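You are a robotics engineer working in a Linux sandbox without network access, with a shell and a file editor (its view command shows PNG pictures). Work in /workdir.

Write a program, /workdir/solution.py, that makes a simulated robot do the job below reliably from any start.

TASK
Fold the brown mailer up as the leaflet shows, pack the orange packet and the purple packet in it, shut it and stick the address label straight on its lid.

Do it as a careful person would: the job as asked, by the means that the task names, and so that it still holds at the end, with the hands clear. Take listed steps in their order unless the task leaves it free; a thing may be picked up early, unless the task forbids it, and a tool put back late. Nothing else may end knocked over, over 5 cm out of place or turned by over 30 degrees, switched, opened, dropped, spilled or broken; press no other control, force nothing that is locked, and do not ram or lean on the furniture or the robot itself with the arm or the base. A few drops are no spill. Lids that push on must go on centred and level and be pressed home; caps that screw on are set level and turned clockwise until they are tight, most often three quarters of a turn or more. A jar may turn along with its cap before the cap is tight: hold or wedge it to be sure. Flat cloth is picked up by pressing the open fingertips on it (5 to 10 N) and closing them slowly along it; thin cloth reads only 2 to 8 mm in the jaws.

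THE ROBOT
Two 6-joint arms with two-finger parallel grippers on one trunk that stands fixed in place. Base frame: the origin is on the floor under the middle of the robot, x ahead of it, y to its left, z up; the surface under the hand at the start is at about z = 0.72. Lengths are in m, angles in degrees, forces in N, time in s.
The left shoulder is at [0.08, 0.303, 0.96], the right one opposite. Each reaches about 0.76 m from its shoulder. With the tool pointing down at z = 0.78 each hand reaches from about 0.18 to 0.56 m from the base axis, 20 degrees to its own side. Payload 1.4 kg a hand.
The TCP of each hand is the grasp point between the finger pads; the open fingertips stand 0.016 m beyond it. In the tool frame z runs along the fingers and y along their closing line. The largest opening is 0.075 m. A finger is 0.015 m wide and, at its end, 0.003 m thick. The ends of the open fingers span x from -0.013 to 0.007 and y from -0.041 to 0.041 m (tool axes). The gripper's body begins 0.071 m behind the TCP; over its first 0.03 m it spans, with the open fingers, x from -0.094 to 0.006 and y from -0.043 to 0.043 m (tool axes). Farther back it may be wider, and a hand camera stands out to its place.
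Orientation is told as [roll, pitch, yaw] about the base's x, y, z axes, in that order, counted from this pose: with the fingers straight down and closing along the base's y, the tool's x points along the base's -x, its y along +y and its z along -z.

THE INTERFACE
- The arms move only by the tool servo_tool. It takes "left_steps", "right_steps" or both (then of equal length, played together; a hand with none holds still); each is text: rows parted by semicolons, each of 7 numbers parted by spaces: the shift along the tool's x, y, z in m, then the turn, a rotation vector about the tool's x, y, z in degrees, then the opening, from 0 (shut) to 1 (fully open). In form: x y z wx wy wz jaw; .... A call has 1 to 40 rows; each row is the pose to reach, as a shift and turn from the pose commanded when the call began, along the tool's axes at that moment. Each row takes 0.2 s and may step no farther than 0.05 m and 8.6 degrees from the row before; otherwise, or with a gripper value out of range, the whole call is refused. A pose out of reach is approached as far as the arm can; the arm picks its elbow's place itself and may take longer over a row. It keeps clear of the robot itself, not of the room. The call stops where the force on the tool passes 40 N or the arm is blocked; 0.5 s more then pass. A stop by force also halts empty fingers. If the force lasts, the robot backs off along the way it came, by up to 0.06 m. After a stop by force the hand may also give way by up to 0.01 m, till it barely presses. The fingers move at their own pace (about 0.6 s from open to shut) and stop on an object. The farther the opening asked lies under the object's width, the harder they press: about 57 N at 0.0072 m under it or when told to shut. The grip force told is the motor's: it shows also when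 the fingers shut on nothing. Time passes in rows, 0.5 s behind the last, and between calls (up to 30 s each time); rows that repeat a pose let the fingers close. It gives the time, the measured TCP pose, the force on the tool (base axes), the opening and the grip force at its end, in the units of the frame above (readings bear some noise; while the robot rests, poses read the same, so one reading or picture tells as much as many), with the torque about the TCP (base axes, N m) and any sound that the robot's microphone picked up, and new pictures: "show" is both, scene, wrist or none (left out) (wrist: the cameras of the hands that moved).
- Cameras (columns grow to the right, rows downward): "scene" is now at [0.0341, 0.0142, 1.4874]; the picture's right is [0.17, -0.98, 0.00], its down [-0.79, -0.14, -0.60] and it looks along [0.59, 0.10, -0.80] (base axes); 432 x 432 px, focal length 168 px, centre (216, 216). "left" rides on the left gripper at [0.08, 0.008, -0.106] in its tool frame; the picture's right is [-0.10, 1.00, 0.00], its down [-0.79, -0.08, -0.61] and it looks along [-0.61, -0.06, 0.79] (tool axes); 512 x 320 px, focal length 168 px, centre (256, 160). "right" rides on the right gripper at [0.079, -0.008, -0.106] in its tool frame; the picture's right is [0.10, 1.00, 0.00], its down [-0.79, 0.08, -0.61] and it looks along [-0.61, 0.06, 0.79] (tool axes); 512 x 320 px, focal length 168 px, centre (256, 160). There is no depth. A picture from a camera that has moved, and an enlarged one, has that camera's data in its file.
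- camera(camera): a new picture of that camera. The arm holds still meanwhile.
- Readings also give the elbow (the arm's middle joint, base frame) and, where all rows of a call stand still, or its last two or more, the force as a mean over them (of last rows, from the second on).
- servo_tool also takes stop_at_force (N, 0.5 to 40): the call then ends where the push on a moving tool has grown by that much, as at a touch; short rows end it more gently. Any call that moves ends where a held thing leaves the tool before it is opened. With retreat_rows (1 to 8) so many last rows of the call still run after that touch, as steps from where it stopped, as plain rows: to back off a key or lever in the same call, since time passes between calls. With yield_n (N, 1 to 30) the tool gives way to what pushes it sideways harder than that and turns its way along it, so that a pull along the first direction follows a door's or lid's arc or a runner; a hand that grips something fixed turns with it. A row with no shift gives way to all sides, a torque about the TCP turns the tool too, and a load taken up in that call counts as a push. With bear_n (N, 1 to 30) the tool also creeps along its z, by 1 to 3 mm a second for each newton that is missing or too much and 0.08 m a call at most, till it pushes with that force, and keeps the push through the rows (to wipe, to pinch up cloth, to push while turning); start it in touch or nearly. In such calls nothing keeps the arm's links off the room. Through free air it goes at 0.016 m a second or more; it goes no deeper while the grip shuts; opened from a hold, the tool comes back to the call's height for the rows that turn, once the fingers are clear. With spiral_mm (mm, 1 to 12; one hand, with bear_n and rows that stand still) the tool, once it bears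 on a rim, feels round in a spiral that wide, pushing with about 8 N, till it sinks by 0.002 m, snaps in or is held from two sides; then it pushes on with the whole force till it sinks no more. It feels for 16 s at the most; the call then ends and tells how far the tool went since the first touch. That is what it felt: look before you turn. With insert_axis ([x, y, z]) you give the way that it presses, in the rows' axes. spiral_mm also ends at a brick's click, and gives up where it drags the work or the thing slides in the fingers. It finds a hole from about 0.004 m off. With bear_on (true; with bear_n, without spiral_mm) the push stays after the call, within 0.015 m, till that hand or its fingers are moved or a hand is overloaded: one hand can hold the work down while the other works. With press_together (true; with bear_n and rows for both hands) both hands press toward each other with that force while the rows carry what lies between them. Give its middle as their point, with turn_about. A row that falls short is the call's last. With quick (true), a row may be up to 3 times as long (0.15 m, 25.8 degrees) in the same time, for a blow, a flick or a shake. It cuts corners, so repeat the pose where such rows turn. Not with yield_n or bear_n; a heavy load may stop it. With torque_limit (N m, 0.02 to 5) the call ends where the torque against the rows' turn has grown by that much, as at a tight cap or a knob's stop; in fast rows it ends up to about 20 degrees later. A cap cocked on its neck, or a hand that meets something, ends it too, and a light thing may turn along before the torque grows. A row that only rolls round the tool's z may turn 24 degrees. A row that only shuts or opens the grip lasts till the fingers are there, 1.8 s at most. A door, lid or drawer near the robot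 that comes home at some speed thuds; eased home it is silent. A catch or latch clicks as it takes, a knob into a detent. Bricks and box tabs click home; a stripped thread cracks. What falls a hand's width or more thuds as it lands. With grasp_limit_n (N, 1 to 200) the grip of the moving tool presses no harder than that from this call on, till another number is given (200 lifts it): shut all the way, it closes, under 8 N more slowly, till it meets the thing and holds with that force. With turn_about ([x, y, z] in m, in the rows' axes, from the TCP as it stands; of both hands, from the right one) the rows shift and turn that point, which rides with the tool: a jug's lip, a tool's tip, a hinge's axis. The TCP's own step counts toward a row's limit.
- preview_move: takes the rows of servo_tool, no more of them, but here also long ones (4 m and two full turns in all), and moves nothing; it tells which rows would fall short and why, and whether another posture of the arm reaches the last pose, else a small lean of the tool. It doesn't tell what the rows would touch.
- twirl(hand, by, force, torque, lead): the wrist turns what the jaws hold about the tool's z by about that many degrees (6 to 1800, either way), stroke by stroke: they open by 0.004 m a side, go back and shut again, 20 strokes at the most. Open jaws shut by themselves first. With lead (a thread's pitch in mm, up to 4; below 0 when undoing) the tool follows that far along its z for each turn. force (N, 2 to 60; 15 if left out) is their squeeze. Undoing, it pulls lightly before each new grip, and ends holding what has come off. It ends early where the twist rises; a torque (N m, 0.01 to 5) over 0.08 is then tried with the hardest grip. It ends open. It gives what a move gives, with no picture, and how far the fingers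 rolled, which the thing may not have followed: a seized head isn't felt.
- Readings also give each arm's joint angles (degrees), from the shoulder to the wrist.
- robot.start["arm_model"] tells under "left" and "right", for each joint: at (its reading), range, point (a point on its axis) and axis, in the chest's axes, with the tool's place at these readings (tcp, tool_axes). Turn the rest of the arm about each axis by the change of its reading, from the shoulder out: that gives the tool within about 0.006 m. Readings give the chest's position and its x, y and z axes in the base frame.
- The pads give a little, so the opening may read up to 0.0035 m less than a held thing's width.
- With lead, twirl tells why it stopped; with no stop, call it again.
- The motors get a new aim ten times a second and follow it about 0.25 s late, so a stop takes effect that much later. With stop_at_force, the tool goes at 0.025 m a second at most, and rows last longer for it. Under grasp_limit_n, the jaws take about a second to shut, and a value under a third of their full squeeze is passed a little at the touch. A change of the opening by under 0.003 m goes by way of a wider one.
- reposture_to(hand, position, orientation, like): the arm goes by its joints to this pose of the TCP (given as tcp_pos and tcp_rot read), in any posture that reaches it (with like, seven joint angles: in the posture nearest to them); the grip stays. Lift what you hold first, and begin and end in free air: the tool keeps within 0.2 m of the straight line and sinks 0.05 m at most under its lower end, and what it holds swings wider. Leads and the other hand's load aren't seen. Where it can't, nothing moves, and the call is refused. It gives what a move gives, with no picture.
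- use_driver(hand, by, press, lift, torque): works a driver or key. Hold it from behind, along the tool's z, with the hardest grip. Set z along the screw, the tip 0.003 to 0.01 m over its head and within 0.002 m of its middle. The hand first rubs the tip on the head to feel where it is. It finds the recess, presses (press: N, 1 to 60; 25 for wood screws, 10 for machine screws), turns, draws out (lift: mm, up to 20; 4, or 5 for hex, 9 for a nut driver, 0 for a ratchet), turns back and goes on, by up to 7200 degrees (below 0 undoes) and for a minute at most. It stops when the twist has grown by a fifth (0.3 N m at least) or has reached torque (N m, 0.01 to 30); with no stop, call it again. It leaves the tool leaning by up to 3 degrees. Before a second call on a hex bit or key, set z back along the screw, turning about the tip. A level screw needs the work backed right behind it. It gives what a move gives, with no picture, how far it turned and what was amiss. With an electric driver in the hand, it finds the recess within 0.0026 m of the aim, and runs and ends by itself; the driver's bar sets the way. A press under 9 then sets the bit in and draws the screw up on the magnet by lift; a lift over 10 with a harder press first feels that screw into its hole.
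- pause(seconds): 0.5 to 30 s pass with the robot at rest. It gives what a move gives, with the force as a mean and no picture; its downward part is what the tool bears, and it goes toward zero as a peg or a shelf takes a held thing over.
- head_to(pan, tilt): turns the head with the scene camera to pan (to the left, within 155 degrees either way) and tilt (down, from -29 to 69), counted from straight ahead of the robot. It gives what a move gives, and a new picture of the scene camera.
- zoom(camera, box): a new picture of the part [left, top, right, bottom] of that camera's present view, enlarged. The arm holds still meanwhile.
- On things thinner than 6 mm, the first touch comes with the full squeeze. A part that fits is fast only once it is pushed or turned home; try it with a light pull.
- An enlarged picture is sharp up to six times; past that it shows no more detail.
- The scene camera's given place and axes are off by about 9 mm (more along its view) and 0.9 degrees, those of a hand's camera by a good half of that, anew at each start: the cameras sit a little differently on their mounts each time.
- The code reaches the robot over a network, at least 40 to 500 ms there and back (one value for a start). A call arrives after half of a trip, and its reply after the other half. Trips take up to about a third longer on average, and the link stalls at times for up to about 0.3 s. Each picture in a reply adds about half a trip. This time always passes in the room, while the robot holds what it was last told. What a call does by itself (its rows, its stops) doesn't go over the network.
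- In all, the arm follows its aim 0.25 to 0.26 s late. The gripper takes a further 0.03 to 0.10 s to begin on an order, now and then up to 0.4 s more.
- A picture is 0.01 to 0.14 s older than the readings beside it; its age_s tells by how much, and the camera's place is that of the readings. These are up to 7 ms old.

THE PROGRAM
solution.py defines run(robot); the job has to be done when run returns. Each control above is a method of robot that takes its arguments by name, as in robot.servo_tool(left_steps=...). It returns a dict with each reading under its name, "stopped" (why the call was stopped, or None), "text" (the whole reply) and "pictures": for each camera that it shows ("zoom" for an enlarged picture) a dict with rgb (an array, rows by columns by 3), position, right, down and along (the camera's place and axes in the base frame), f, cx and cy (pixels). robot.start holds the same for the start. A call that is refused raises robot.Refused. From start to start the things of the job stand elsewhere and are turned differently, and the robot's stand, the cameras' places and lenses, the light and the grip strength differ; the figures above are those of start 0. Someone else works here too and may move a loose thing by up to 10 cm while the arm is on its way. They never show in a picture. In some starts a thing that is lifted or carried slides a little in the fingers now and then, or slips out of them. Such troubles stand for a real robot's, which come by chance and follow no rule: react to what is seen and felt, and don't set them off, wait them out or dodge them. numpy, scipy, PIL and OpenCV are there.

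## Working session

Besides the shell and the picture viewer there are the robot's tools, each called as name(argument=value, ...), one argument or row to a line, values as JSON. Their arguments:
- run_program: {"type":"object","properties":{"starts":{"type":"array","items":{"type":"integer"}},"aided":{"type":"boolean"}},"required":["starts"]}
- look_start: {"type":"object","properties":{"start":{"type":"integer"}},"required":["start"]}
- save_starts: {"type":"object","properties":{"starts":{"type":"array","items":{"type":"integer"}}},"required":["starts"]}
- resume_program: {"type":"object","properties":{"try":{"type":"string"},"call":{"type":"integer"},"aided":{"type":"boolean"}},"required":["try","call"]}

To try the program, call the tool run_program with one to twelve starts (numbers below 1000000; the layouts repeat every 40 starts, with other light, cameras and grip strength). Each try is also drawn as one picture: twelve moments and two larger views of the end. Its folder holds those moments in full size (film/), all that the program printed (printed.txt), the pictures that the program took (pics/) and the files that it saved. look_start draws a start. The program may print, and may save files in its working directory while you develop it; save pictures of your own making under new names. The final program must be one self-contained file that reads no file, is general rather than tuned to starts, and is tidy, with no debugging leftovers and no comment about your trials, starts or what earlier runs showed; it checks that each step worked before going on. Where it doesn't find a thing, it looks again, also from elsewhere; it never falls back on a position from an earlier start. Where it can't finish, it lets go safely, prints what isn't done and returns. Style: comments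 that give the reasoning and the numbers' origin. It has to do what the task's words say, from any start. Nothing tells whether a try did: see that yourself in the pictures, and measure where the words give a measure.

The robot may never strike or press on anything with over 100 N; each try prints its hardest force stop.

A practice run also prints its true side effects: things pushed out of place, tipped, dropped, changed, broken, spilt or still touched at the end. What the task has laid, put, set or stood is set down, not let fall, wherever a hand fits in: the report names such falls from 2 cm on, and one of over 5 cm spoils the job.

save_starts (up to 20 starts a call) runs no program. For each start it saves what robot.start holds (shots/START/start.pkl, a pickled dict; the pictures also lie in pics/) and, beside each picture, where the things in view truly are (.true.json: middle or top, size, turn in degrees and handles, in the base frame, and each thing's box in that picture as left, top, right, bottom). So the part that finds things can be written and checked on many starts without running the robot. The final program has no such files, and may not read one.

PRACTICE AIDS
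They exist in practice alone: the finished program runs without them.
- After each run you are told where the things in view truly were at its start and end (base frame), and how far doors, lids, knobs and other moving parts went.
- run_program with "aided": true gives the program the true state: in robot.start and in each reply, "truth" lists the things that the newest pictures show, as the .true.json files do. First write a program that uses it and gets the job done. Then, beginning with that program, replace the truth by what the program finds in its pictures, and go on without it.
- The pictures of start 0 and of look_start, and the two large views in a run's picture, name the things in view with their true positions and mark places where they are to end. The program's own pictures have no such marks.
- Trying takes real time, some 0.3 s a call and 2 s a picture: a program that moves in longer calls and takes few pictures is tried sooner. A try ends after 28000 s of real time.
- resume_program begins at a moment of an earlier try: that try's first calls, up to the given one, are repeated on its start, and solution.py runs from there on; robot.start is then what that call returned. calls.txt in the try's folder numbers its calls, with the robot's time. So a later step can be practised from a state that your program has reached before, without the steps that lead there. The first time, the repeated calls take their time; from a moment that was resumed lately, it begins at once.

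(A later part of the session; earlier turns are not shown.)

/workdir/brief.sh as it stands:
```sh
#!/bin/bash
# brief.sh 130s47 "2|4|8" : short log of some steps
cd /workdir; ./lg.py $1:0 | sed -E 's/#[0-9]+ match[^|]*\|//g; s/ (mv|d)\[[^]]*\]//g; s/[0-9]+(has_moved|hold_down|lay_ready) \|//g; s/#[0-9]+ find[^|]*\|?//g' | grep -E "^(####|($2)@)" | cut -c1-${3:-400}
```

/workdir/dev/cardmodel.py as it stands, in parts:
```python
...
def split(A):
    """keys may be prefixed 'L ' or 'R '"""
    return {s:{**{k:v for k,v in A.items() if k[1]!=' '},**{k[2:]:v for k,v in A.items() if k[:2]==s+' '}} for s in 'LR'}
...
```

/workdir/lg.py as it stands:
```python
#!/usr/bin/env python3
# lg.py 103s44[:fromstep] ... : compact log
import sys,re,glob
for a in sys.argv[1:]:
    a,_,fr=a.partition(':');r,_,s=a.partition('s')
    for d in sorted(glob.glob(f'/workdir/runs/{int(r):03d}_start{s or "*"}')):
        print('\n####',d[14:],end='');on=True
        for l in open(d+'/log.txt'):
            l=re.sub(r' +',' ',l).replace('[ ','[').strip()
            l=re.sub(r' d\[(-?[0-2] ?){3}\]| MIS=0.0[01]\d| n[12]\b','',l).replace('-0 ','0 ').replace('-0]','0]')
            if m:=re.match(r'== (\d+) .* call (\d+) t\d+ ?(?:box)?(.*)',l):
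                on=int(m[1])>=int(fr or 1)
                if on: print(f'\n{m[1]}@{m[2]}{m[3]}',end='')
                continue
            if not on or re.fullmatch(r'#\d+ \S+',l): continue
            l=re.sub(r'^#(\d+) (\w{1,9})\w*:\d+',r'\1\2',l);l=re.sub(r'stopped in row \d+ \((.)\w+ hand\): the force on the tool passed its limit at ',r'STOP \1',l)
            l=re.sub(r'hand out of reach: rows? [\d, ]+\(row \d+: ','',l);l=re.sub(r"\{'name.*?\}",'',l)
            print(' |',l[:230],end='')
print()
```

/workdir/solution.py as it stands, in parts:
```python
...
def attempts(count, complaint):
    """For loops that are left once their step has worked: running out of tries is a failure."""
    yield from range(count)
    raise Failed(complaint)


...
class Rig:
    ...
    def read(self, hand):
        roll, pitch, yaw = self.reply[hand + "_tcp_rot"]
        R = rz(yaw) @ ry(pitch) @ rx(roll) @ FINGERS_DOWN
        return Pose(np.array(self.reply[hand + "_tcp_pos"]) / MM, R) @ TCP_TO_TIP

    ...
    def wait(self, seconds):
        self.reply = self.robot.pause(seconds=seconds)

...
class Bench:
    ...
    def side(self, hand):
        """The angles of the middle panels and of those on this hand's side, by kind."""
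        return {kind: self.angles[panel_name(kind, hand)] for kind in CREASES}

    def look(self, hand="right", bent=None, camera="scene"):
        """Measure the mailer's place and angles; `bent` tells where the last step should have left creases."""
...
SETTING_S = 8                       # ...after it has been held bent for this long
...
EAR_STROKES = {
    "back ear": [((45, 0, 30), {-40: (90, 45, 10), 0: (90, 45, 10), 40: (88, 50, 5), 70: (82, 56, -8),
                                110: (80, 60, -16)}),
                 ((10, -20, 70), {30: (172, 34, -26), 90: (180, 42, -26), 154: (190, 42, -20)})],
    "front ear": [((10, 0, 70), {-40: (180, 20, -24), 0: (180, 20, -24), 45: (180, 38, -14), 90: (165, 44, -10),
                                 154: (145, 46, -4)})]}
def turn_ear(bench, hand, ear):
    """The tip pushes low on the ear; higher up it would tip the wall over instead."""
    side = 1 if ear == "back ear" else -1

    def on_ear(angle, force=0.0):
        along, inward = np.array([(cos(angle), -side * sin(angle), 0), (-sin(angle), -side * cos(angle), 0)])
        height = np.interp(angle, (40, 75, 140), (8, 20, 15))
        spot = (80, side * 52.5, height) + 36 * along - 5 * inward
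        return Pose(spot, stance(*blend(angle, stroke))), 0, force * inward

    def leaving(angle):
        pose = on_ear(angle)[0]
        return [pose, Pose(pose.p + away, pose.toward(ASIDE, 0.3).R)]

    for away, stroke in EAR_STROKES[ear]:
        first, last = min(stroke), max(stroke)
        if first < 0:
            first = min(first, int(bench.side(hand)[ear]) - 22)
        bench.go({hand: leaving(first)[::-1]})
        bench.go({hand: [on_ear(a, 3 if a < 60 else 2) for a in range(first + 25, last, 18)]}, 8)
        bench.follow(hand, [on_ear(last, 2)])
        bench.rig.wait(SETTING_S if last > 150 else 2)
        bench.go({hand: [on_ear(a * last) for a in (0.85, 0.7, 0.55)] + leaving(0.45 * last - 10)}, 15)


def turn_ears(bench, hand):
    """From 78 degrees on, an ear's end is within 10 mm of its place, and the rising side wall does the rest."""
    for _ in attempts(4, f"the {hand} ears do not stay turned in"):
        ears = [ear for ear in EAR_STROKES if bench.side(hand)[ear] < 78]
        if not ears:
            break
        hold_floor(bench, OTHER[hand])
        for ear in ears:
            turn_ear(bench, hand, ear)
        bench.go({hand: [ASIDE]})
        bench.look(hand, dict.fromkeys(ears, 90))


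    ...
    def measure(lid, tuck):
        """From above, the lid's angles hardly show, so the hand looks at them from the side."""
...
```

View /tmp/m.png

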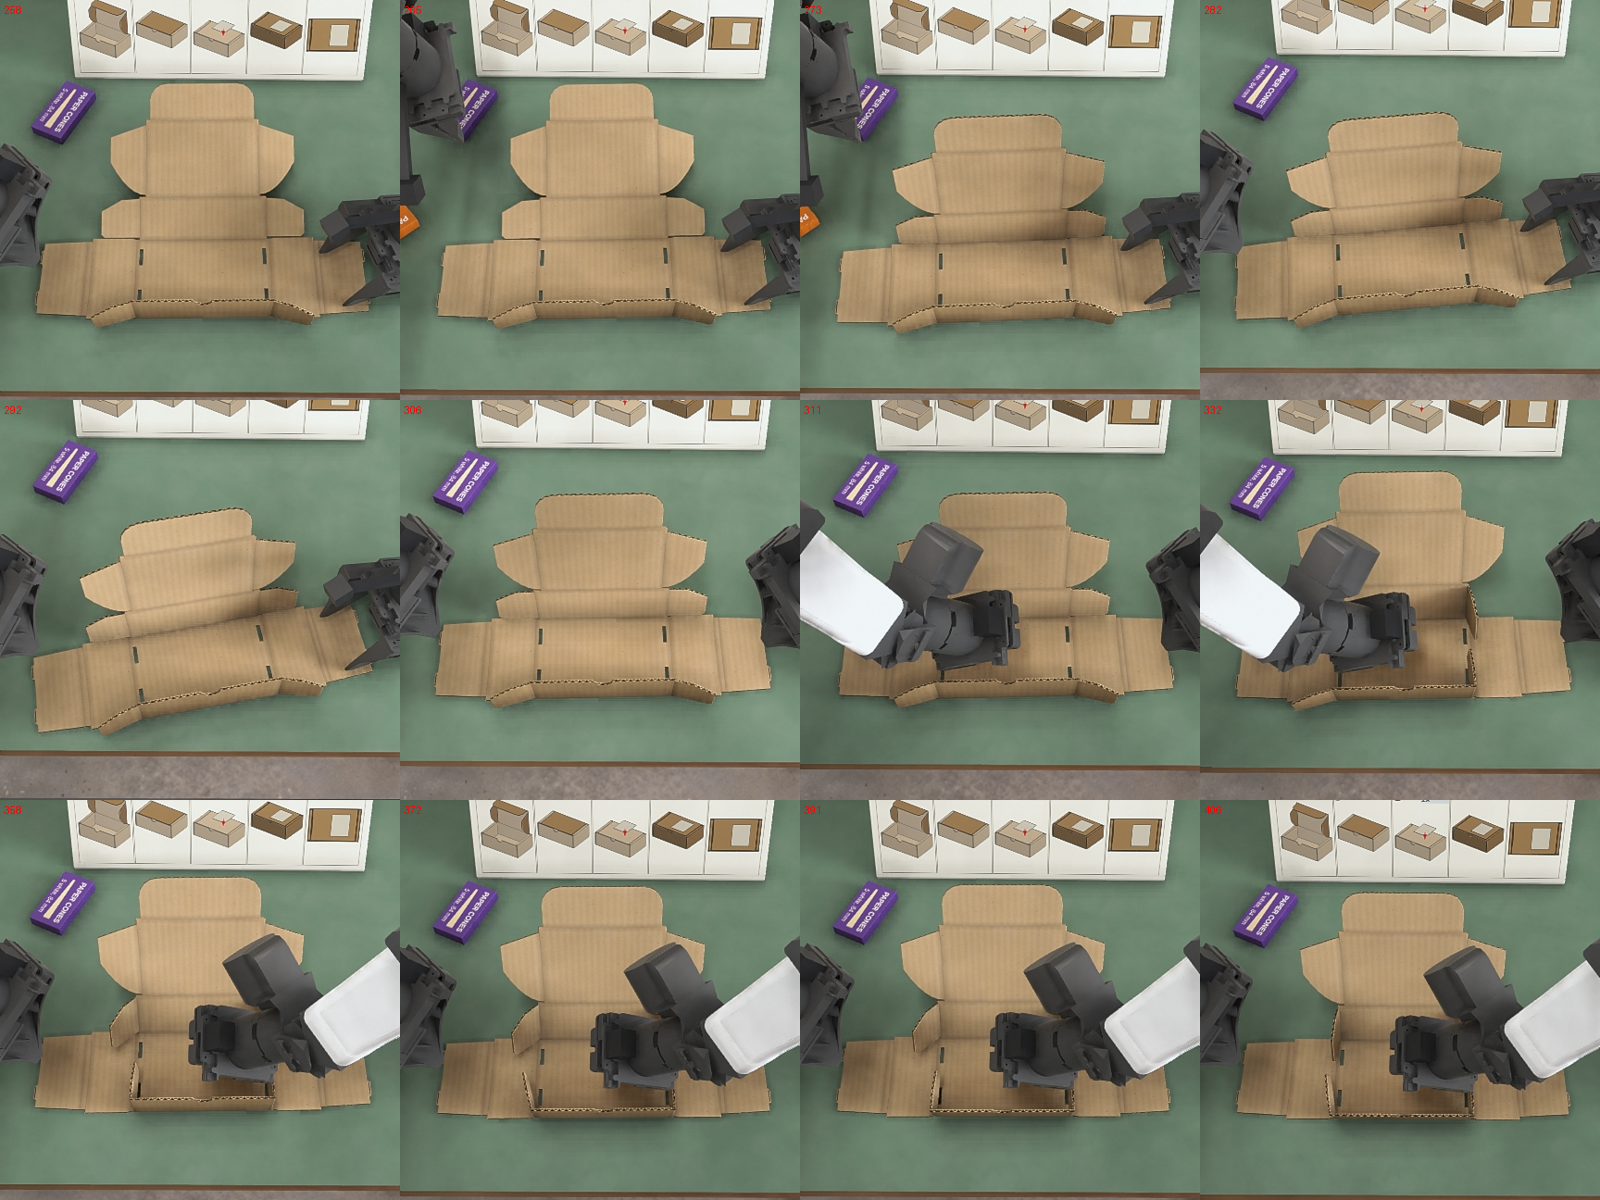

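```bash
cd /workdir && for r in 1290,1332 1340,1385 1450,1480 1690,1722 1782,1835 1895,1925 1985,2025 2130,2160; do sed -n ${r}p solution.py; echo ------; done; cat mk.sh; ./mk.sh
```

```text
    return ahead < within and aside < 1.5 * within and abs(wrap(box.yaw - home.yaw)) < 1 + within / 3


def lay_ready(bench):
    """Turn and slide the flat blank to where it is folded."""
    rig, table, packets = bench.rig, bench.table, bench.packets
    bench.home = home = work_place(table, packets.values())
    for attempt in attempts(16, "the mailer does not slide into place"):
        middle, by = turning_place(table, bench.box, home, packets.values())
        clear_packets(rig, table, packets, [outline_at(home, LOW_ROOM), outline_at(bench.box, BLANK_SHAPE)])
        if is_at(bench.box, home, 6 + attempt / 2):
            return
        # A small turn is made on the way home; for a large one, the blank first goes to where it has room.
        if abs(by) < 20:
            middle = home @ BLANK_MIDDLE
        elif np.linalg.norm(middle - bench.box @ BLANK_MIDDLE) > 35:
            by = 0
        drag(rig, stroke_on_blank(table, bench.box, middle, np.clip(by, -70, 70)))
        rig.park(*HANDS)
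        picture = rig.table_picture()
        bench.box = search_blank(picture, table.card_on_mat(picture))
        bench.look()
        packets |= {colour: find_packet(rig, colour, packet) for colour, packet in packets.items()}


def square_up(bench, within=10):
    """Slide the partly folded mailer back to its place, by its flat sides or by the tops of its side walls."""
    for attempt in range(3):
        if is_at(bench.box, bench.home, 12 if attempt else within):
            return
        paths = {}
        for hand in HANDS:
            bench.let_go(hand)
            spot = (Pose((79, -15, 57), stance(180, 22, -16)) if bench.side(hand)["outer"] > 80
                    else Pose((160, -8, CARD), stance(180, 4, -3)))
            paths[hand] = [bench.box.toward(bench.home, share) @ bench.mirrored(hand, spot) for share in (0, 0.5, 1)]
        drag(bench.rig, paths)
        bench.box = bench.home
        bench.go({hand: [ASIDE] for hand in HANDS})
        bench.look()


# ------------------------------------------------------ front and back walls
------


def hold_down(bench, hand, pose, opening=0.0, way=None, blind=False, force=14):
    """Pin the mailer to the table with this hand alone. Look before that whether it is still there, and
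    afterwards where it has slid to; `blind` leaves that out, as when the other hand has it in its jaws."""
    way = [(point, opening) for point in (ASIDE, *(way or [pose.shifted(85 * Z)]), pose.shifted(9 * Z))]
    for holder in HANDS:
        bench.let_go(holder)
    for _ in () if blind else attempts(4, "the mailer does not lie still"):
        square_up(bench, 15)
        bench.go({hand: way[:2]})
        if not bench.has_moved():
            break
        bench.rig.move(**{hand: bench.rig.aim(hand).shifted(60 * Z)})
    bench.go({hand: way[1:]})
    # The tips bear first, so that leaning on does not drag the mailer.
    bench.go({hand: [(pose.shifted(-2 * Z), opening, -push * Z) for push in (0, force)]}, 5)
    bench.ways_out[hand] = way[-2::-1]
    if not blind:
        bench.look()


def hold_floor(bench, hand):
    """Let this hand take over the holding, unless it holds the mailer already."""
    if not (hand in bench.ways_out and bench.rig.arms[hand].in_step and is_at(bench.box, bench.home, 18)):
        hold_down(bench, hand, Pose((22, 13, CARD), stance(182, 34, -15)))


def pinch_up(bench, hand, tilt, force, lean):
    """Lift the flat front wall with one hand: one finger pins the floor behind the crease, the
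    other closes on the wall's edge 65 mm away, and the hand rocks back on the first finger from
    `tilt` to `lean`. Returns the tilt and the force that suit the next pinch."""
    def rocked(angle, width):
        return placed((50, -42, CARD), stance(180, 8, angle), (0, -width / 2, 0))

    press, span, wide = -force * Z, 65, 74
    start, end = rocked(tilt, wide), rocked(lean / 2, span)
    bench.go({hand: [(start.shifted(z * Z), wide) for z in (30, 8)]})
    bench.go({hand: [(start.shifted(-2 * Z), wide), (start.shifted(-2 * Z), wide, press)]}, 5)
    bench.go({hand: [(rocked(tilt, span), span - 20, press)]}, rest=3, grasp_limit_n=14)
    width = bench.rig.width(hand)
    # The pinning finger slides unless the push still reads 15 N now; a folded arm gives less than it is told.
    missing = max(0, 18 - bench.rig.reply[hand + "_wrist_force"][2])
    # If the jaws shut too far, either the pinning finger bore too lightly or the other passed over the edge.
    amiss = (width < span - 3) * (1 if bench.tip(hand).p[1] - width / 2 < -103 else -1.5)
    bench.go({hand: [(rocked(a, span - a / 10), span - 20, press) for a in np.linspace(tilt, lean, 6)[1:]]})
------
def raise_front_wall(bench):
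    """By its measured angle, the wall is pinched up, drawn up or pushed over: at 14 degrees its edge
    is 13 mm high, enough for the fingers' side, and from 36 degrees on it slides up them by itself."""
    hand, most, tilt, force, enough = nearer_hand(bench.home.p[1]), OVERBEND, -3, 14, 14
    for attempt in attempts(16, "the front wall does not stay up"):
        rest = bench.angles["front"]
        if rest > 84.5 - (most - OVERBEND) / 5:
            break
        if rest < enough:
            bench.let_go(OTHER[hand])
            square_up(bench, 22)
            (tilt, force), enough = pinch_up(bench, hand, tilt, force, 33 if attempt else 26), 14
            bench.look(hand, {"front": 15})
            continue
        if OTHER[hand] not in bench.ways_out or not is_at(bench.box, bench.home, 24):
            hold_down(bench, OTHER[hand], Pose((46, 48, CARD), stance(180, 40, -1)), 64)
        if rest < 36:
            draw_front_wall_up(bench, hand, rest)
            bench.look(hand, {"front": 48})
            # If the finger has missed the edge, another pinch has to lift it higher.
            enough = 23
        else:
            push_front_wall(bench, hand, rest, most)
            most += np.clip((87 - bench.look(hand, {"front": 89})["front"]) / KEPT, 0, 5)
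    bench.let_go(OTHER[hand])
    square_up(bench, 9)


def on_wing_edge(angle, depth, clear=0.0, sag=0.0):
    """The fingers at the wing's far edge, by which the lid and the back wall are lifted as one."""
    wing = folded("wing", {"back": angle, "lid": sag})
------
        bench.go({hand: [gripping(68, 32), end]}, 12)
    bench.go({hand: [(end, 20), (end, 20), (end.shifted(35 * Z), 20), ASIDE.shifted(20 * Z)]}, 12)


def raise_side(bench, hand):
    """Break the side's creases. Once pulled upright, the outer wall springs back to about 48 degrees."""
    side = bench.side(hand)
    for _ in attempts(5, f"the {hand} side wall does not come up"):
        if side["outer"] > 28:
            break
        hold_floor(bench, OTHER[hand])
        if side["top"] + side["inner"] > 18 or lift_inner_wall(bench, hand):
            carry_side_up(bench, hand)
        side = bench.look(hand, {"outer": 48, "top": 36, "inner": 3})


def right_walls(bench, hand):
    """The side only rolls over ears that stand level, and only past a wing that is behind it."""
    def at_front(y, z):
        return Pose((68, y, z), stance(180, 35, -12))

    def behind_wing(x, y, z):
        return placed((x, y, z), stance(85, 12, -8), front_edge(0))

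    def at_wing(y):
        return placed((108, y, 130), stance(150, 20, -35), flank(-1, 0))

    high = ASIDE.shifted(20 * Z)
    for attempt in range(4):
        side = bench.side(hand)
        wing = folded("wing", side) @ (108, 180, CARD)
        if side["front"] < 85 - attempt:
            bench.go({hand: [at_front(-95, 110), at_front(-95, 42)]})
------
    bench.go({hand: [top.shifted(60 * Z), ASIDE.shifted(20 * Z)]})


def roll_side(bench, hand):
    """The tabs' click tells that the wall is locked."""
    clicks = bench.rig.clicks
    for _ in attempts(5, f"the {hand} wall's tabs do not take"):
        right_walls(bench, hand)
        roll_over(bench, hand)
        if bench.rig.clicks == clicks and bench.look(hand, {"outer": 52, "top": 45, "inner": 60})["outer"] > 80:
            press_wall_top(bench, hand)
        if bench.rig.clicks > clicks:
            break
    bench.lock(hand, {"front ear": 89, "back ear": 89, "outer": 90, "top": 82, "inner": 98})
    bench.look()


# --------------------------------------------------------------- lid wings

def bend_wing(bench, hand, most):
    """Sweep the tips round the wing's crease, low on the upright lid, where the push hardly turns that."""
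    lid = bench.side(hand)

    def on_wing(angle, force=0.0):
        wing = folded("wing", lid | {"wing": angle})
        axes = stance(*blend(angle, {-40: (150, 55, 5), 0: (150, 55, 0), 60: (150, 58, -20), 160: (150, 61, -34)}))
        return Pose(wing @ (104, 143, -4), axes), 0, force * wing.R[:, 2]

    start, end = on_wing(-45)[0], on_wing(60)[0]
    bench.go({hand: [Pose(start.p + (50, -5, 10), start.toward(ASIDE, 0.5).R), start]})
    bench.go({hand: [on_wing(a, 4 if a < 60 else 3) for a in range(-20, 151, 24)]}, 8)
    bench.follow(hand, [on_wing(most, 3)])
    bench.rig.wait(SETTING_S)
    bench.go({hand: [on_wing(a) for a in (140, 115, 90)] + [end, ASIDE]}, 15)


def fold_wing(bench, hand):
    """A wing has to stand at least square to the lid to pass inside the side wall."""
    held = Pose((1, -9, CARD), stance(188, 27, -5))
    hold_down(bench, OTHER[hand], held, way=[held.shifted((0, -50, 80)), held.shifted((0, -10, 60))])
    for attempt in attempts(3, f"the {hand} wing does not stay folded"):
        bend_wing(bench, hand, 165 + 4 * attempt)
        if bench.look(hand, {"wing": 94})["wing"] > 84:
            break
    bench.let_go(OTHER[hand])


# ----------------------------------------------------------------- packets

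GENTLE_GRIP_N = 6                   # the full squeeze crushes a packet


def reach_room(hand, tip):
    """Like joint_room, but an elbow that is nearly straight has only millimetres left, and the
------

def pack(bench, colour, layer):
    """The packets go one on the other in the middle, clear of where the wings and the flap come down."""
    rig = bench.rig
    for attempt in attempts(10, f"the {colour} packet does not go in"):
        square_up(bench, 30)
        rig.park(*HANDS)
        packet = find_packet(rig, colour)
        room, hand, frame, grip = packet_grip(bench, packet)
        # A packet that is out of easy reach, or that keeps being missed, is drawn nearer to the mailer.
        if room < 4 or attempt % 4 == 3:
            slide_packet(rig, packet, packet.p + 80 * unit(bench.box @ (-250, 0, 0) - packet.p))
            continue
        rig.move(35, **{hand: ((frame @ grip).shifted(70 * Z), FULL_OPENING)})
        # From above it, the hand's own camera tells whether the packet is still there.
        picture = rig.hand_picture(hand)
        frame, contrast = match_outline(picture, coloured(picture, colour), PACKET_SHAPE, (0, PACKET[2]),
                                        frame.p, (15, 15), 1, frame.yaw + np.arange(-9, 10, 1.5))
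        if contrast < 0.6:
            rig.park(hand)
            continue
        is_laid = carry_in(bench, hand, frame, grip, layer)
        aimed_at = bench.box
        bench.look()
        if is_packed(bench, colour, layer, is_laid and is_at(bench.box, aimed_at, 18)):
            return


# ----------------------------------------------------------------- the lid

SIDE_VIEW = Pose((160, -35, 205), stance(150, 28, -12))
------
    bench.rig.wait(SETTING_S)
    bench.go({hand: [fingers(90, -86, z, 72, 0) for z in (58, 120)]}, 10)


def shut_mailer(bench, hand):
    """By the measured angles, crease the lid, fold its flap far enough to go in, or shut it."""
    def measure(lid, tuck):
        """From above, the lid's angles hardly show, so the hand looks at them from the side."""
        for _ in attempts(4, "the mailer does not lie still"):
            here, opening = bench.tip(hand), bench.rig.arms[hand].opening
            bench.go({hand: [(Pose((*here.p[:2], max(here.p[2] + 15, 175)), here.R), opening), (SIDE_VIEW, opening)]})
            bench.look(hand, {"lid": lid, "tuck": tuck}, camera=hand)
            if not bench.has_moved():
                break
        # Now that the flap hangs over the side walls, the tray cannot be slid by them; it stays where it is.
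        bench.home = bench.box

    fenced = None
    for _ in attempts(7, "the lid does not stay shut"):
        lid = bench.side(hand)
        # A shut lid makes 180 degrees with the back wall's bend; one that has sprung open makes 145.
        if lid["back"] + lid["lid"] > 167:
            break
        if not fenced or np.linalg.norm(bench.box.p - fenced.p) > 25:
            fence_in(bench, OTHER[hand])
            fenced = bench.box
        if lid["lid"] < 20 or lid["tuck"] < 12:
            crease_lid(bench, hand, lid)
            measure(36, 26)
        elif lid["tuck"] < 55:
            fold_tuck(bench, hand, lid)
            measure(36, 70)
        else:
            shut_lid(bench, hand, lid)
            measure(92, 86)
    bench.let_go(OTHER[hand])
    for side in HANDS:
        bench.lock(side, {"front": 88, "back": 89, "lid": 92, "tuck": 86, "wing": 92})


# --------------------------------------------------------------- the label
------
    rig, held = bench.rig, None
    rig.park(*HANDS)
    label = find_label(rig)
    hand = nearer_hand(label.p[1])
    # The wrist only rolls far enough if the mailer's front is turned toward that shoulder.
    bench.home = on_table(max(400, bench.table.edge + 75), 25 * SIDE[hand], -90 - 26 * SIDE[hand])
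    for _ in attempts(4, "the label does not go on"):
        bench.look()
        square_up(bench, 16)
        rig.park(*HANDS)
        # A label that was held and is not on the lid may still be on the finger.
        if not held:
            grip = take_label(rig, hand, label)
        # Held nearly level, the label shows the scene camera how it sits in the fingers.
        rig.move(20, **{hand: [holding_label(bench.box @ LABEL_PLACE, grip, -16, z, pitch=pitch)
                               for z, pitch in ((150, LABEL_PITCH), (90, 20))]})
        held = see_label(rig, rig.tip(hand) @ grip.inverse())
        if held:
            bench.look()
            lay_label(bench, hand, held.inverse() @ rig.tip(hand))
        stuck = label_on_lid(bench)
        if stuck:
            break
    press_label(bench, hand, bench.box.inverse() @ stuck)
    stuck = label_on_lid(bench)
    if not stuck or abs(wrap(stuck.yaw - bench.box.yaw)) > 6:
        raise Failed("the label does not lie straight on the lid")


# ----------------------------------------------------------------- the job

------
#!/bin/bash
# dev build: src + harness [+ experiment file].  mk.sh [run-number first-step [stop-step]] ; X=file adds an experiment
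cd /workdir; cat src/*.py dev/harness.py $X > solution.py
if [ -n "$2" ]; then D=$(basename runs/$(printf %03d ${1%%s*})_start$([[ $1 == *s* ]] && echo ${1#*s} || echo "*")); echo "RESUME=('$D',$2)" >> solution.py; echo $D $(python3 -c "import pickle;print(pickle.load(open('runs/$D/state_$2.pkl','rb'))[0])"); fi
[ -n "$3" ] && echo "STOP=$3" >> solution.py
[ -n "$STOP" ] && echo "STOP=$STOP" >> solution.py
python3 -c "exec(open('solution.py').read())"
```

run_program(
  starts=[2184,2225],
  aided=true,
)

```text
start 2184: the program ran to its end; ended at 1283 s after 540 calls; force stops 1, the hardest at 40 N; side effects: none; picture: runs/155_start2184/film.png
truly, at the start (base frame, m): brown mailer middle [0.433, -0.056, 0.721], turned 10.0 degrees; orange packet middle [0.445, 0.303, 0.728], turned 131.0 degrees; brown mailer inside top [0.432, -0.052, 0.723], turned 10.0 degrees; purple packet middle [0.596, 0.128, 0.728], turned 154.0 degrees; address label middle [0.338, -0.422, 0.795], turned -67.0 degrees; brown mailer left lid wing middle [0.314, 0.084, 0.721], turned to 0.0 degrees (shut 90.0, open 0.0); brown mailer lid middle [0.405, 0.1, 0.721], turned to -0.0 degrees (shut 90.0, open 0.0); brown mailer tuck flap middle [0.392, 0.173, 0.721], turned to -0.0 degrees (shut 90.0, open 0.0); brown mailer left back ear middle [0.318, 0.003, 0.721], turned to 0.0 degrees (shut 90.0, open 0.0); brown mailer back wall middle [0.419, 0.023, 0.721], turned to -0.0 degrees (shut 90.0, open 0.0); brown mailer left wall top middle [0.294, -0.081, 0.721], turned to -0.0 degrees (shut 90.0, open 0.0); brown mailer left front ear middle [0.346, -0.152, 0.721], turned to -0.0 degrees (shut 90.0, open 0.0); brown mailer left outer wall middle [0.324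, -0.076, 0.721], turned to 0.0 degrees (shut 90.0, open 0.0); brown mailer left inner wall middle [0.264, -0.087, 0.721], turned to -0.0 degrees (shut 90.0, open 0.0); brown mailer right lid wing middle [0.495, 0.117, 0.721], turned to 0.0 degrees (shut 90.0, open 0.0); brown mailer front wall middle [0.447, -0.135, 0.721], turned to -0.0 degrees (shut 90.0, open 0.0)
truly, at the end (base frame, m): brown mailer middle [0.401, -0.034, 0.721], turned -70.0 degrees; purple packet middle [0.4, -0.035, 0.747], turned 110.0 degrees; address label middle [0.409, -0.053, 0.776], turned -70.0 degrees; pin cap middle [0.33, 0.535, 0.738], turned -47.0 degrees; label feeder middle [0.383, -0.404, 0.757], turned -67.0 degrees; axle cap middle [0.395, 0.534, 0.742], turned 81.0 degrees; wooden hub middle [0.34, 0.615, 0.746], turned -118.0 degrees; bobbin cradle middle [0.415, 0.58, 0.73], turned -90.0 degrees; paper bobbin middle [0.47, 0.61, 0.777], turned -118.0 degrees; die spring middle [0.31, -0.684, 0.73], turned -90.0 degrees; side guide middle [0.4, -0.66, 0.728], turned -90.0 degrees; die spring middle [0.31, -0.736, 0.73], turned -90.0 degrees; side guide middle [0.4, -0.71, 0.728], turned -90.0 degrees; die spring middle [0.31, -0.788, 0.73], turned -90.0 degrees; feed block middle [0.505, -0.675, 0.738], turned -90.0 degrees; pressure bar middle [0.405, -0.77, 0.726], turned -90.0 degrees
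truly, parts that move: brown mailer left lid wing turns from 90 (shut) to 0 (open) degrees: 0 at the start, 0 to 167.3 on the way, 99.6 at the end; brown mailer lid turns from 90 (shut) to 0 (open) degrees: -0 at the start, -4.8 to 94.2 on the way, 94.1 at the end; brown mailer tuck flap turns from 90 (shut) to 0 (open) degrees: -0 at the start, -1.5 to 117 on the way, 85 at the end; brown mailer left back ear turns from 90 (shut) to 0 (open) degrees: 0 at the start, -17.6 to 151.3 on the way, 89.4 at the end; brown mailer back wall turns from 90 (shut) to 0 (open) degrees: -0 at the start, -0.1 to 144.1 on the way, 88.5 at the end; brown mailer left wall top turns from 90 (shut) to 0 (open) degrees: -0 at the start, -0.4 to 97.8 on the way, 80.8 at the end; brown mailer left front ear turns from 90 (shut) to 0 (open) degrees: -0 at the start, -25.5 to 159.1 on the way, 89.4 at the end; brown mailer left outer wall turns from 90 (shut) to 0 (open) degrees: 0 at the start, 0 to 91 on the way, 89.5 at the end

start 2225: the program ran to its end; ended at 1249 s after 619 calls; force stops 2, the hardest at 52 N; side effects: none; picture: runs/155_start2225/film.png
truly, at the start (base frame, m): brown mailer middle [0.375, -0.019, 0.721], turned -14.0 degrees; orange packet middle [0.558, 0.291, 0.728], turned -128.0 degrees; brown mailer inside top [0.376, -0.015, 0.723], turned -14.0 degrees; purple packet middle [0.275, 0.292, 0.728], turned -151.0 degrees; address label middle [0.332, -0.317, 0.795], turned -61.0 degrees; brown mailer front wall middle [0.355, -0.096, 0.721], turned to 0.0 degrees (shut 90.0, open 0.0); brown mailer left front ear middle [0.256, -0.07, 0.721], turned to -0.0 degrees (shut 90.0, open 0.0); brown mailer left outer wall middle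 [0.267, 0.008, 0.721], turned to -0.0 degrees (shut 90.0, open 0.0); brown mailer left wall top middle [0.237, 0.016, 0.721], turned to 0.0 degrees (shut 90.0, open 0.0); brown mailer right front ear middle [0.455, -0.121, 0.721], turned to -0.0 degrees (shut 90.0, open 0.0); label feeder middle [0.374, -0.294, 0.757], turned -61.0 degrees; brown mailer left lid wing middle [0.325, 0.158, 0.721], turned to 0.0 degrees (shut 90.0, open 0.0); brown mailer left inner wall middle [0.208, 0.024, 0.721], turned to 0.0 degrees (shut 90.0, open 0.0); brown mailer right outer wall middle [0.482, -0.046, 0.721], turned to -0.0 degrees (shut 90.0, open 0.0); brown mailer back wall middle [0.395, 0.059, 0.721], turned to -0.0 degrees (shut 90.0, open 0.0); brown mailer left back ear middle [0.295, 0.083, 0.721], turned to 0.0 degrees (shut 90.0, open 0.0)
truly, at the end (base frame, m): brown mailer middle [0.392, -0.016, 0.721], turned -66.0 degrees; purple packet middle [0.393, -0.021, 0.747], turned 114.0 degrees; address label middle [0.397, -0.034, 0.776], turned -66.0 degrees; axle cap middle [0.295, 0.584, 0.742], turned 81.0 degrees; side guide middle [0.3, -0.61, 0.728], turned -90.0 degrees; die spring middle [0.21, -0.634, 0.73], turned -90.0 degrees; label feeder middle [0.374, -0.294, 0.757], turned -61.0 degrees; wooden hub middle [0.24, 0.665, 0.746], turned -118.0 degrees; bobbin cradle middle [0.315, 0.63, 0.73], turned -90.0 degrees; paper bobbin middle [0.37, 0.66, 0.777], turned -118.0 degrees; side guide middle [0.3, -0.66, 0.728], turned -90.0 degrees; die spring middle [0.21, -0.686, 0.73], turned -90.0 degrees; feed block middle [0.405, -0.625, 0.738], turned -90.0 degrees; pressure bar middle [0.305, -0.72, 0.726], turned -90.0 degrees; die spring middle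 [0.21, -0.738, 0.73], turned -90.0 degrees; slotted cheek middle [0.42, -0.715, 0.749], turned -90.0 degrees
truly, parts that move: brown mailer front wall turns from 90 (shut) to 0 (open) degrees: 0 at the start, 0 to 147 on the way, 85.4 at the end; brown mailer left front ear turns from 90 (shut) to 0 (open) degrees: -0 at the start, -28.5 to 161.9 on the way, 89.4 at the end; brown mailer left outer wall turns from 90 (shut) to 0 (open) degrees: -0 at the start, -0 to 91 on the way, 89.5 at the end; brown mailer left wall top turns from 90 (shut) to 0 (open) degrees: 0 at the start, -0.4 to 98.9 on the way, 84.1 at the end; brown mailer right front ear turns from 90 (shut) to 0 (open) degrees: -0 at the start, -28.5 to 150.3 on the way, 89.4 at the end; brown mailer left lid wing turns from 90 (shut) to 0 (open) degrees: 0 at the start, -0.1 to 165.4 on the way, 97.3 at the end; brown mailer left inner wall turns from 90 (shut) to 0 (open) degrees: 0 at the start, -0.8 to 107.1 on the way, 95.1 at the end; brown mailer right outer wall turns from 90 (shut) to 0 (open) degrees: -0 at the start, -0.1 to 90.5 on the way, 89.5 at the end
```

```bash
cd /workdir && cat src/*.py > solution.py; ./brief.sh 155s2184 "6|7|8" | cut -c1-260 | head -40; grep -n -i "stop" runs/155_start2225/log.txt | cut -c1-220 | head; grep -n "^==" runs/155_start2225/log.txt | cut -c1-70; sed -n 1705,1745p solution.py; grep -n "def follow" -A22 solution.py; grep -n "def stance" -A12 solution.py; grep -ln "def turn_ear" src/*
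```

```text
#### 155_start2184
6@233 [372 30] -86 | 235has_moved B=86. Lbe=-6. | 238hold_down Lbe=0/-6 | 257turn_ears B=73. Rfe=92. Rbe=87.
7@257 [378 25] -86 | 263hold_down Lbe=-5 | 282turn_ears Lfe=94. Lbe=87.
8@282 [383 28] -87
72:   ! 361 roll_over:30 stopped in row 7 (left hand): the force on the tool passed its limit at 52 N 
73:   ! 362 roll_over:30 stopped in row 9 (left hand): the force on the tool passed its limit at 42 N 
1:== 0 find the things call 0 t0 
20:== 1 lay the mailer ready call 36 t41 box [381 -16] -14
33:== 2 raise the front wall call 169 t209 box [344 257] -88
43:== 3 lift the back wall call 227 t344 box [348 259] -90
53:== 4 raise the back wall call 243 t385 box [341 259] -90
57:== 5 square the mailer up call 260 t462 box [338 260] -89
59:== 6 turn the right ears in call 278 t486 box [367  97] -90
63:== 7 turn the left ears in call 303 t552 box [368  96] -90
67:== 8 make room for the sides call 329 t623 box [371  99] -90
68:== 9 raise the left wall call 329 t623 box [371  99] -90
70:== 10 roll the left wall over call 348 t678 box [372 104] -90
76:== 11 raise the right wall call 369 t735 box [378 102] -91
80:== 12 roll the right wall over call 391 t786 box [381  99] -91
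83:== 13 square the tray up call 400 t818 box [381  99] -91
85:== 14 fold the right wing call 413 t838 box [408  61] -92
89:== 15 fold the left wing call 427 t872 box [408  61] -92
93:== 16 pack the orange packet call 440 t905 box [409  61] -92
101:== 17 pack the purple packet call 474 t965 box [404  62] -91
107:== 18 shut the lid call 492 t1000 box [404  62] -91
118:== 19 stick the label on call 558 t1130 box [394  64] -89
132:== 20 END call 618 t1248 box [397 -13] -65

def right_walls(bench, hand):
    """The side only rolls over ears that stand level, and only past a wing that is behind it."""
    def at_front(y, z):
        return Pose((68, y, z), stance(180, 35, -12))

    def behind_wing(x, y, z):
        return placed((x, y, z), stance(85, 12, -8), front_edge(0))

    def at_wing(y):
        return placed((108, y, 130), stance(150, 20, -35), flank(-1, 0))

    high = ASIDE.shifted(20 * Z)
    for attempt in range(4):
        side = bench.side(hand)
        wing = folded("wing", side) @ (108, 180, CARD)
        if side["front"] < 85 - attempt:
            bench.go({hand: [at_front(-95, 110), at_front(-95, 42)]})
            bench.go({hand: [(at_front(-56, 42), 0, 2 * Y)] * 2 + [at_front(-95, 42)]}, 8)
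            bench.go({hand: [at_front(-95, 110), high]})
        elif side["back"] > 83 and wing[1] > 51:
            break
        if side["back"] <= 83:
            far, upright = wing[1] + 22, behind_wing(86, 49 - 2 * attempt, 122)
            bench.go({hand: [behind_wing(150, 40, 175), behind_wing(86, far, 175), behind_wing(86, far, 118)]})
            bench.go({hand: [(upright, 0, -1.5 * Y)] * 4 + [behind_wing(86, 78, 122)]}, 8)
            bench.go({hand: [behind_wing(100, 78, 180), behind_wing(150, 40, 180), high]})
        elif wing[1] <= 51:
            bench.go({hand: [at_wing(10), at_wing(30)]})
            bench.go({hand: [at_wing(52 + 2 * attempt)] * 2 + [at_wing(20)]}, 5)
            bench.go({hand: [high]})
        bench.look(hand, {"front": 88, "back": 86})


def roll_over(bench, hand):
    """Roll the side over the ears, and pinch the double wall until its tabs sink into their slots."""
    def on_inner(outer, bend, out, opening=0.0):
        """The inner finger's tip on the inner wall's outer face, 10 mm from its free edge."""
        corner = np.interp(outer + bend, (150, 210), (3.3, 0))
        return placed(side_panel(outer, bend) @ (187.7, -12, 0), stance(90, out, -33), (0, opening / 2 + corner, 0))

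1137:    def follow(self, hand, path, most=5.0):
1138-        """Go through (pose, opening, force) waypoints one by one. Where the tips lag, because the
1139-        card resists more than `force`, lean on harder, by up to `most` N."""
1140-        axes, extra = self.box.R * (-SIDE[hand], 1, 1), np.zeros(3)
1141-        for pose, opening, force in path:
1142-            for _ in range(3):
1143-                self.go({hand: [(pose, opening, force + extra)]}, 10)
1144-                lag = pose.p - self.tip(hand).p
1145-                # The added 1 mm per N keeps the stiff direction, along the hand, from taking all the force.
1146-                extra += np.linalg.solve(axes.T @ give(hand, self.rig.tip(hand)) @ axes + np.eye(3), lag)
1147-                extra *= min(1, most / (np.linalg.norm(extra) + 1e-9))
1148-                if np.linalg.norm(lag) < 4:
1149-                    break
1150-
1151-
1152-# ------------------------------------------------- laying the mailer ready
1153-# All folds are within reach of both arms only when the front wall faces the robot, and the
1154-# floor's middle is 360 to 400 mm ahead of it.
1155-
1156-BLANK_MIDDLE = np.array([0, 45.0, 0])
1157-NEAREST = 315                       # with the mailer any nearer, a hand at its front would meet the robot's chest
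1158-# Around the mailer, the hands and their cameras come lower than a packet and than the feeder here:
1159-LOW_ROOM = both_halves([(160, -150), (160, -65), (222, -65), (222, 150), (150, 230), (80, 268)])
1022:def stance(heading, out=0.0, back=0.0):
1023-    """A hand's axes over the mailer: see hand_at; it leans `out` toward +x and `back` toward +y."""
1024-    return hand_at((0, 0, 0), heading, np.hypot(out, back), atan2(back, out)).R
1025-
1026-
1027-def placed(point, axes, spot=(0, 0, 0)):
1028-    """The hand pose with these axes that brings `spot`, in the tips' frame, to `point`."""
1029-    return Pose(point - axes @ spot, axes)
1030-
1031-
1032-def flank(side, depth):
1033-    """A spot on the outer face of a shut finger, which is 3.3 mm thick and tapers by 1 in 5."""
1034-    return np.array([0, side * (3.3 + 0.2 * depth), -depth])
src/74_ears.py
```

```bash
cd /workdir && python - <<'E'
import re
for r in ('154','155'):
    L=[l.split() for l in open(f'runs/{r}_start2225/calls.txt')]
    print(r, ''.join({'servo_tool':'.','zoom':'z','pause':'P','camera':'c','head_to':'h','reposture_to':'R','preview_move':'v'}.get(l[3],'?') for l in L))
E
grep -n "stopped" -B12 -A14 src/*.py | cut -d- -f2- | cut -c1-140 | head -90
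```

```text
154 .hzz.c.c.c.c.c..c.c.c.c.c.hzzzzzzzzz..................Rzzzz.........................zzzz..........zzzz.......................Rzzzz.......................zzzz...............zzzz.......RRz......z......z.z..z....z....z.........P.z..........z.z..z..........z...P.z.......P.z..................z.z..z...P......P....P..z..z..z...P......P....P..z.............Rz......z.........Rz.R.z..z.............Rz.....................Rz...z.R...........z.z..z.....P.z..z..z....P.z..zz..............zz.c...z.......zz.zz.c...z.......zz.z..z.......zz...................P..zz.....................P..zz.zz..zzz.............z.z.c.......zz..............zz.z...z....zz
155 .hzz.c.c.c.c.c..c.c.c.c.c.hzzzzzzzzz.............zzzz.........................zzzz..........zzzz.......................zzzz.......................zzzz...............zzzz......z......z......z.z..z....z....z........P.z..........z.z..z..........z...P.z.......P.z..................z.z..z....P......P....P..z..z..z...P......P.....P..z..................z......z............Rz.R.z..z............zzz........z............z.z..z.....P.z..z..z....P.z..zz..............zz.c...z.......zz.zz.c...z.......zz.z..z.......zz...................P..zz...................P..zz.zz..zzz.............z.z.c.......zz...............zz.z...z....zzz
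69-    def tip(self, hand):
70-        return self.arms[hand].true(self.read(hand))
71-
72-    def aim(self, hand):
73-        return self.arms[hand].true(self.arms[hand].command)
74-
75-    def width(self, hand):
76-        return self.reply[hand + "_grip_width"] / MM
77-
78-    def move(self, step=25.0, rest=0, left=None, right=None, **options):
79-        """Go through each hand's waypoints, the n-th of both together, at most `step` mm a row.
80-
src/50_rig.py:81:        A waypoint is a pose or (pose, opening). Returns why the robot stopped short, or None.
82-        """
83-        paths = {hand: path if isinstance(path, list) else [path]
84-                 for hand, path in zip(HANDS, (left, right)) if path is not None}
85-        here, rows = {hand: (self.aim(hand), self.arms[hand].opening) for hand in paths}, []
86-        for index in range(max(map(len, paths.values()))):
87-            there = {hand: path[min(index, len(path) - 1)] for hand, path in paths.items()}
88-            there = {hand: goal if isinstance(goal, tuple) else (goal, here[hand][1]) for hand, goal in there.items()}
89-            rows += [{hand: (self.arms[hand].as_read(pose), opening) for hand, (pose, opening) in row.items()}
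90-                     for row in steps_between(here, there, step, min(7.5, step))]
91-            here = there
92-        return self.play(rows + rows[-1:] * rest, options)
93-
94-    def settle(self, hand, pose, opening, within=1.5):
95-        """Friction stops the joints short. Aim beyond `pose` by what is missing until the tips are there."""
-
102-            aim = aim.shifted(0.8 * lag)
103-
104-    def commands(self, hands):
105-        return {hand: (self.arms[hand].command, self.arms[hand].opening) for hand in hands}
106-
107-    def play(self, rows, options):
108-        """Send rows of {hand: (pose as read, opening)} in as few calls as the robot takes."""
109-        overloads, still = 0, self.commands(HANDS)
110-        while rows:
111-            # The robot refuses rows of over 50 mm or 8.6 degrees, and calls of over 40 rows.
112-            before = [self.commands(rows[0])] + rows
113-            rows = [part for start, goal in zip(before, rows) for part in steps_between(start, goal, 46, 8.4)]
src/50_rig.py:114:            stopped = self.send({hand: [row[hand] for row in rows[:40]] for hand in rows[0]}, options)
src/50_rig.py:115:            if not stopped:
116-                rows = rows[40:]
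117-                continue
118-            # Card that gives way between the fingers looks to the robot like a lost load, and
119-            # card that snaps makes the force peak for a moment. Neither is a reason to give up.
src/50_rig.py:120:            overloads += "left the tool" not in stopped
121-            if "stop_at_force" in options or overloads > 1:
src/50_rig.py:122:                return stopped
123-            # A stop slackens the other hand too, which may have been holding the mailer down.
124-            # It has to bear on again slowly, or it would drag the mailer.
 1
126-            rows = [still | row for row in rows[done:]]
127-            rows[:1] = steps_between(self.commands(HANDS), rows[0], 5, 2)
128-        return None
129-
130-    def send(self, rows, options):
131-        """One call of servo_tool, whose rows are shifts and turns of the TCP from its last command."""
132-        steps = {}
133-        for hand, path in rows.items():
134-            arm = self.arms[hand]
135-            back, lines = arm.command.inverse(), []
136-            for arm.command, arm.opening in path:
137-                shift = back @ arm.command @ TCP_TO_TIP.inverse()
138-                row = [*(shift.p + TCP_TO_TIP.p) * MM, *turn_vector(shift.R), arm.opening / FULL_OPENING]
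139-                lines.append(" ".join(f"{value:.5f}" for value in row))
140-            steps[hand + "_steps"] = "; ".join(lines)
141-        self.reply = self.robot.servo_tool(**steps, **options)
142-        self.clicks += self.reply["text"].count("click")
143-        for hand in HANDS:
144-            # Rows count from the robot's own command, which stays where a cut-short move ended.
src/50_rig.py:145:            if self.reply["stopped"] or f"{hand} hand out of reach" in self.reply["text"]:
146-                self.arms[hand].command, self.arms[hand].in_step = self.read(hand), False
src/50_rig.py:147:        return self.reply["stopped"]
148-
149-    def get_in_step(self, hand):
150-        """After a stop under load, the reading may be 10 mm from the robot's command, and a peak of
151-        force at a call's very end resets that command untold. A move to a pose of the base frame,
152-        made in free air, sets it anew."""
153-        arm = self.arms[hand]
154-        if not arm.in_step or np.linalg.norm(self.read(hand).p - arm.command.p) > 8:
155-            arm.command, arm.in_step = self.read(hand), True
156-            with suppress(self.robot.Refused):
157-                self.reply = self.robot.reposture_to(
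158-                    hand=hand, position=self.reply[hand + "_tcp_pos"], orientation=self.reply[hand + "_tcp_rot"],
159-                    like=self.reply[hand + "_joint angles"])
160-
161-    def hand_picture(self, hand):
```

```bash
cd /workdir && python - <<'E'
import glob
def sub(a,b):
    hits=[f for f in glob.glob('src/*.py') if a in open(f).read()]
    assert len(hits)==1,(a,hits)
    s=open(hits[0]).read(); assert s.count(a)==1
    open(hits[0],'w').write(s.replace(a,b))
sub("bench.rig.wait(SETTING_S if last > 150 else 2)","bench.rig.wait(SETTING_S)")
sub('''    for _ in attempts(4, f"the {hand} ears do not stay turned in"):
        ears = [ear for ear in EAR_STROKES if bench.side(hand)[ear] < 78]
        if not ears:
            break
''','''    ears = list(EAR_STROKES)
    for _ in attempts(8, f"the {hand} ears do not stay turned in"):
''')
sub('''        bench.look(hand, dict.fromkeys(ears, 90))
''','''        side = bench.look(hand, dict.fromkeys(ears, 90))
        ears = [ear for ear in EAR_STROKES if side[ear] < 78]
        if not ears:
            break
''')
sub('''        if side["outer"] > 28:
            break
        hold_floor''','''        hold_floor''')
sub('''        side = bench.look(hand, {"outer": 48, "top": 36, "inner": 3})
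''','''        side = bench.look(hand, {"outer": 48, "top": 36, "inner": 3})
        if side["outer"] > 28:
            break
''')
sub('''    fenced = None
    for _ in attempts(7, "the lid does not stay shut"):
        lid = bench.side(hand)
        # A shut lid makes 180 degrees with the back wall's bend; one that has sprung open makes 145.
        if lid["back"] + lid["lid"] > 167:
            break
''','''    lid, fenced = bench.side(hand), None
    for _ in attempts(7, "the lid does not stay shut"):
''')
sub('''            measure(92, 86)
''','''            measure(92, 86)
        lid = bench.side(hand)
        # A shut lid makes 180 degrees with the back wall's bend; one that has sprung open makes 145.
        if lid["back"] + lid["lid"] > 167:
            break
''')
E
cat src/*.py > solution.py && python -c "exec(open('solution.py').read())" && diff old/final_154.py solution.py; sed -n '/^# -* the job/,$p' solution.py | tail -62
```

```text
1613c1613
<         bench.rig.wait(SETTING_S if last > 150 else 2)
---
>         bench.rig.wait(SETTING_S)
1619,1622c1619,1620
<     for _ in attempts(4, f"the {hand} ears do not stay turned in"):
<         ears = [ear for ear in EAR_STROKES if bench.side(hand)[ear] < 78]
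<         if not ears:
<             break
---
>     ears = list(EAR_STROKES)
>     for _ in attempts(8, f"the {hand} ears do not stay turned in"):
1627c1625,1628
<         bench.look(hand, dict.fromkeys(ears, 90))
---
>         side = bench.look(hand, dict.fromkeys(ears, 90))
>         ears = [ear for ear in EAR_STROKES if side[ear] < 78]
>         if not ears:
>             break
1698,1699d1698
<         if side["outer"] > 28:
<             break
1703a1703,1704
>         if side["outer"] > 28:
>             break
2002c2003
<     fenced = None
---
>     lid, fenced = bench.side(hand), None
2004,2007d2004
<         lid = bench.side(hand)
<         # A shut lid makes 180 degrees with the back wall's bend; one that has sprung open makes 145.
<         if lid["back"] + lid["lid"] > 167:
<             break
2019a2017,2020
>         lid = bench.side(hand)
>         # A shut lid makes 180 degrees with the back wall's bend; one that has sprung open makes 145.
>         if lid["back"] + lid["lid"] > 167:
>             break
    in_way = sum(table.overlap(cells, [outline_at(turned, np.minimum(room, (np.inf, depth)))])
                 for cells, room, depth in ((table.under(bench.packets.values()), LOW_ROOM, 110),
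                                            (table.taken, HIGH_ROOM, behind)))
    # Any nearer, the floor would overhang the table or the elbows would run out of bend at the front ears.
    too_near = table.x < max(table.edge + 46, ahead - 17)
    x, y, _ = table.cheapest(0.1 * in_way + ((table.x - ahead) / 6) ** 2 + ((table.y - 30) / 22) ** 2 + 1e4 * too_near)
    bench.home = on_table(x, y, -90)
    square_up(bench, within)


def recentre(bench):
    """The tray goes where the lid is easiest to reach, up to 55 mm left of the robot's middle. The wings
    need only 25 mm less room beside it than the walls did, though, and a near feeder keeps it farther left."""
    y = bench.home.p[1]
    bench.home = on_table(max(402, bench.table.edge + 66), np.clip(y, 5, np.clip(y - 25, 55, 76)), -92)
    square_up(bench, 12)


STEPS = [("find the things", survey),
         ("lay the mailer ready", lay_ready),
         ("raise the front wall", raise_front_wall),
         ("lift the back wall", break_back_crease),
         ("raise the back wall", raise_back_wall),
         ("square the mailer up", lay_square, 372, 218, 10),
         ("turn the right ears in", turn_ears, "right"),
         ("turn the left ears in", turn_ears, "left"),
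         ("make room for the sides", lay_square, 379, 110, 14),
         ("raise the left wall", raise_side, "left"),
         ("roll the left wall over", roll_side, "left"),
         ("raise the right wall", raise_side, "right"),
         ("roll the right wall over", roll_side, "right"),
         ("square the tray up", recentre),
         ("fold the right wing", fold_wing, "right"),
         ("fold the left wing", fold_wing, "left"),
         ("pack the orange packet", pack, "orange", 0),
         ("pack the purple packet", pack, "purple", 1),
         ("shut the lid", shut_mailer, "right"),
         ("stick the label on", stick_label)]


def withdraw(bench, hand):
    """Set down what the hand still carries, let go, and take the hand up and away."""
    rig = bench.rig
    bench.let_go(hand)
    if rig.width(hand) > rig.arms[hand].opening + PACKET[1] / 2:
        rig.move(5, stop_at_force=8, **{hand: rig.tip(hand).shifted(-80 * Z)})
    here, opening = rig.tip(hand), min(rig.width(hand) + 25, FULL_OPENING)
    rig.move(15, **{hand: [(here, opening), here.shifted(max(0, TABLE_Z + 200 - here.p[2]) * Z)]})
    rig.park(hand)


def run(robot):
    bench = Bench(Rig(robot))
    for done, (_, step, *arguments) in enumerate(STEPS):
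        try:
            step(bench, *arguments)
        except Exception as trouble:        # whatever it is, no hand may be left bearing on the work
            print(f"Stopped because {trouble}. Not done: " + ", ".join(name for name, *_ in STEPS[done:]))
            for hand in sorted(HANDS, key=lambda hand: hand in bench.ways_out):
                with suppress(robot.Refused):
                    withdraw(bench, hand)
            return
```

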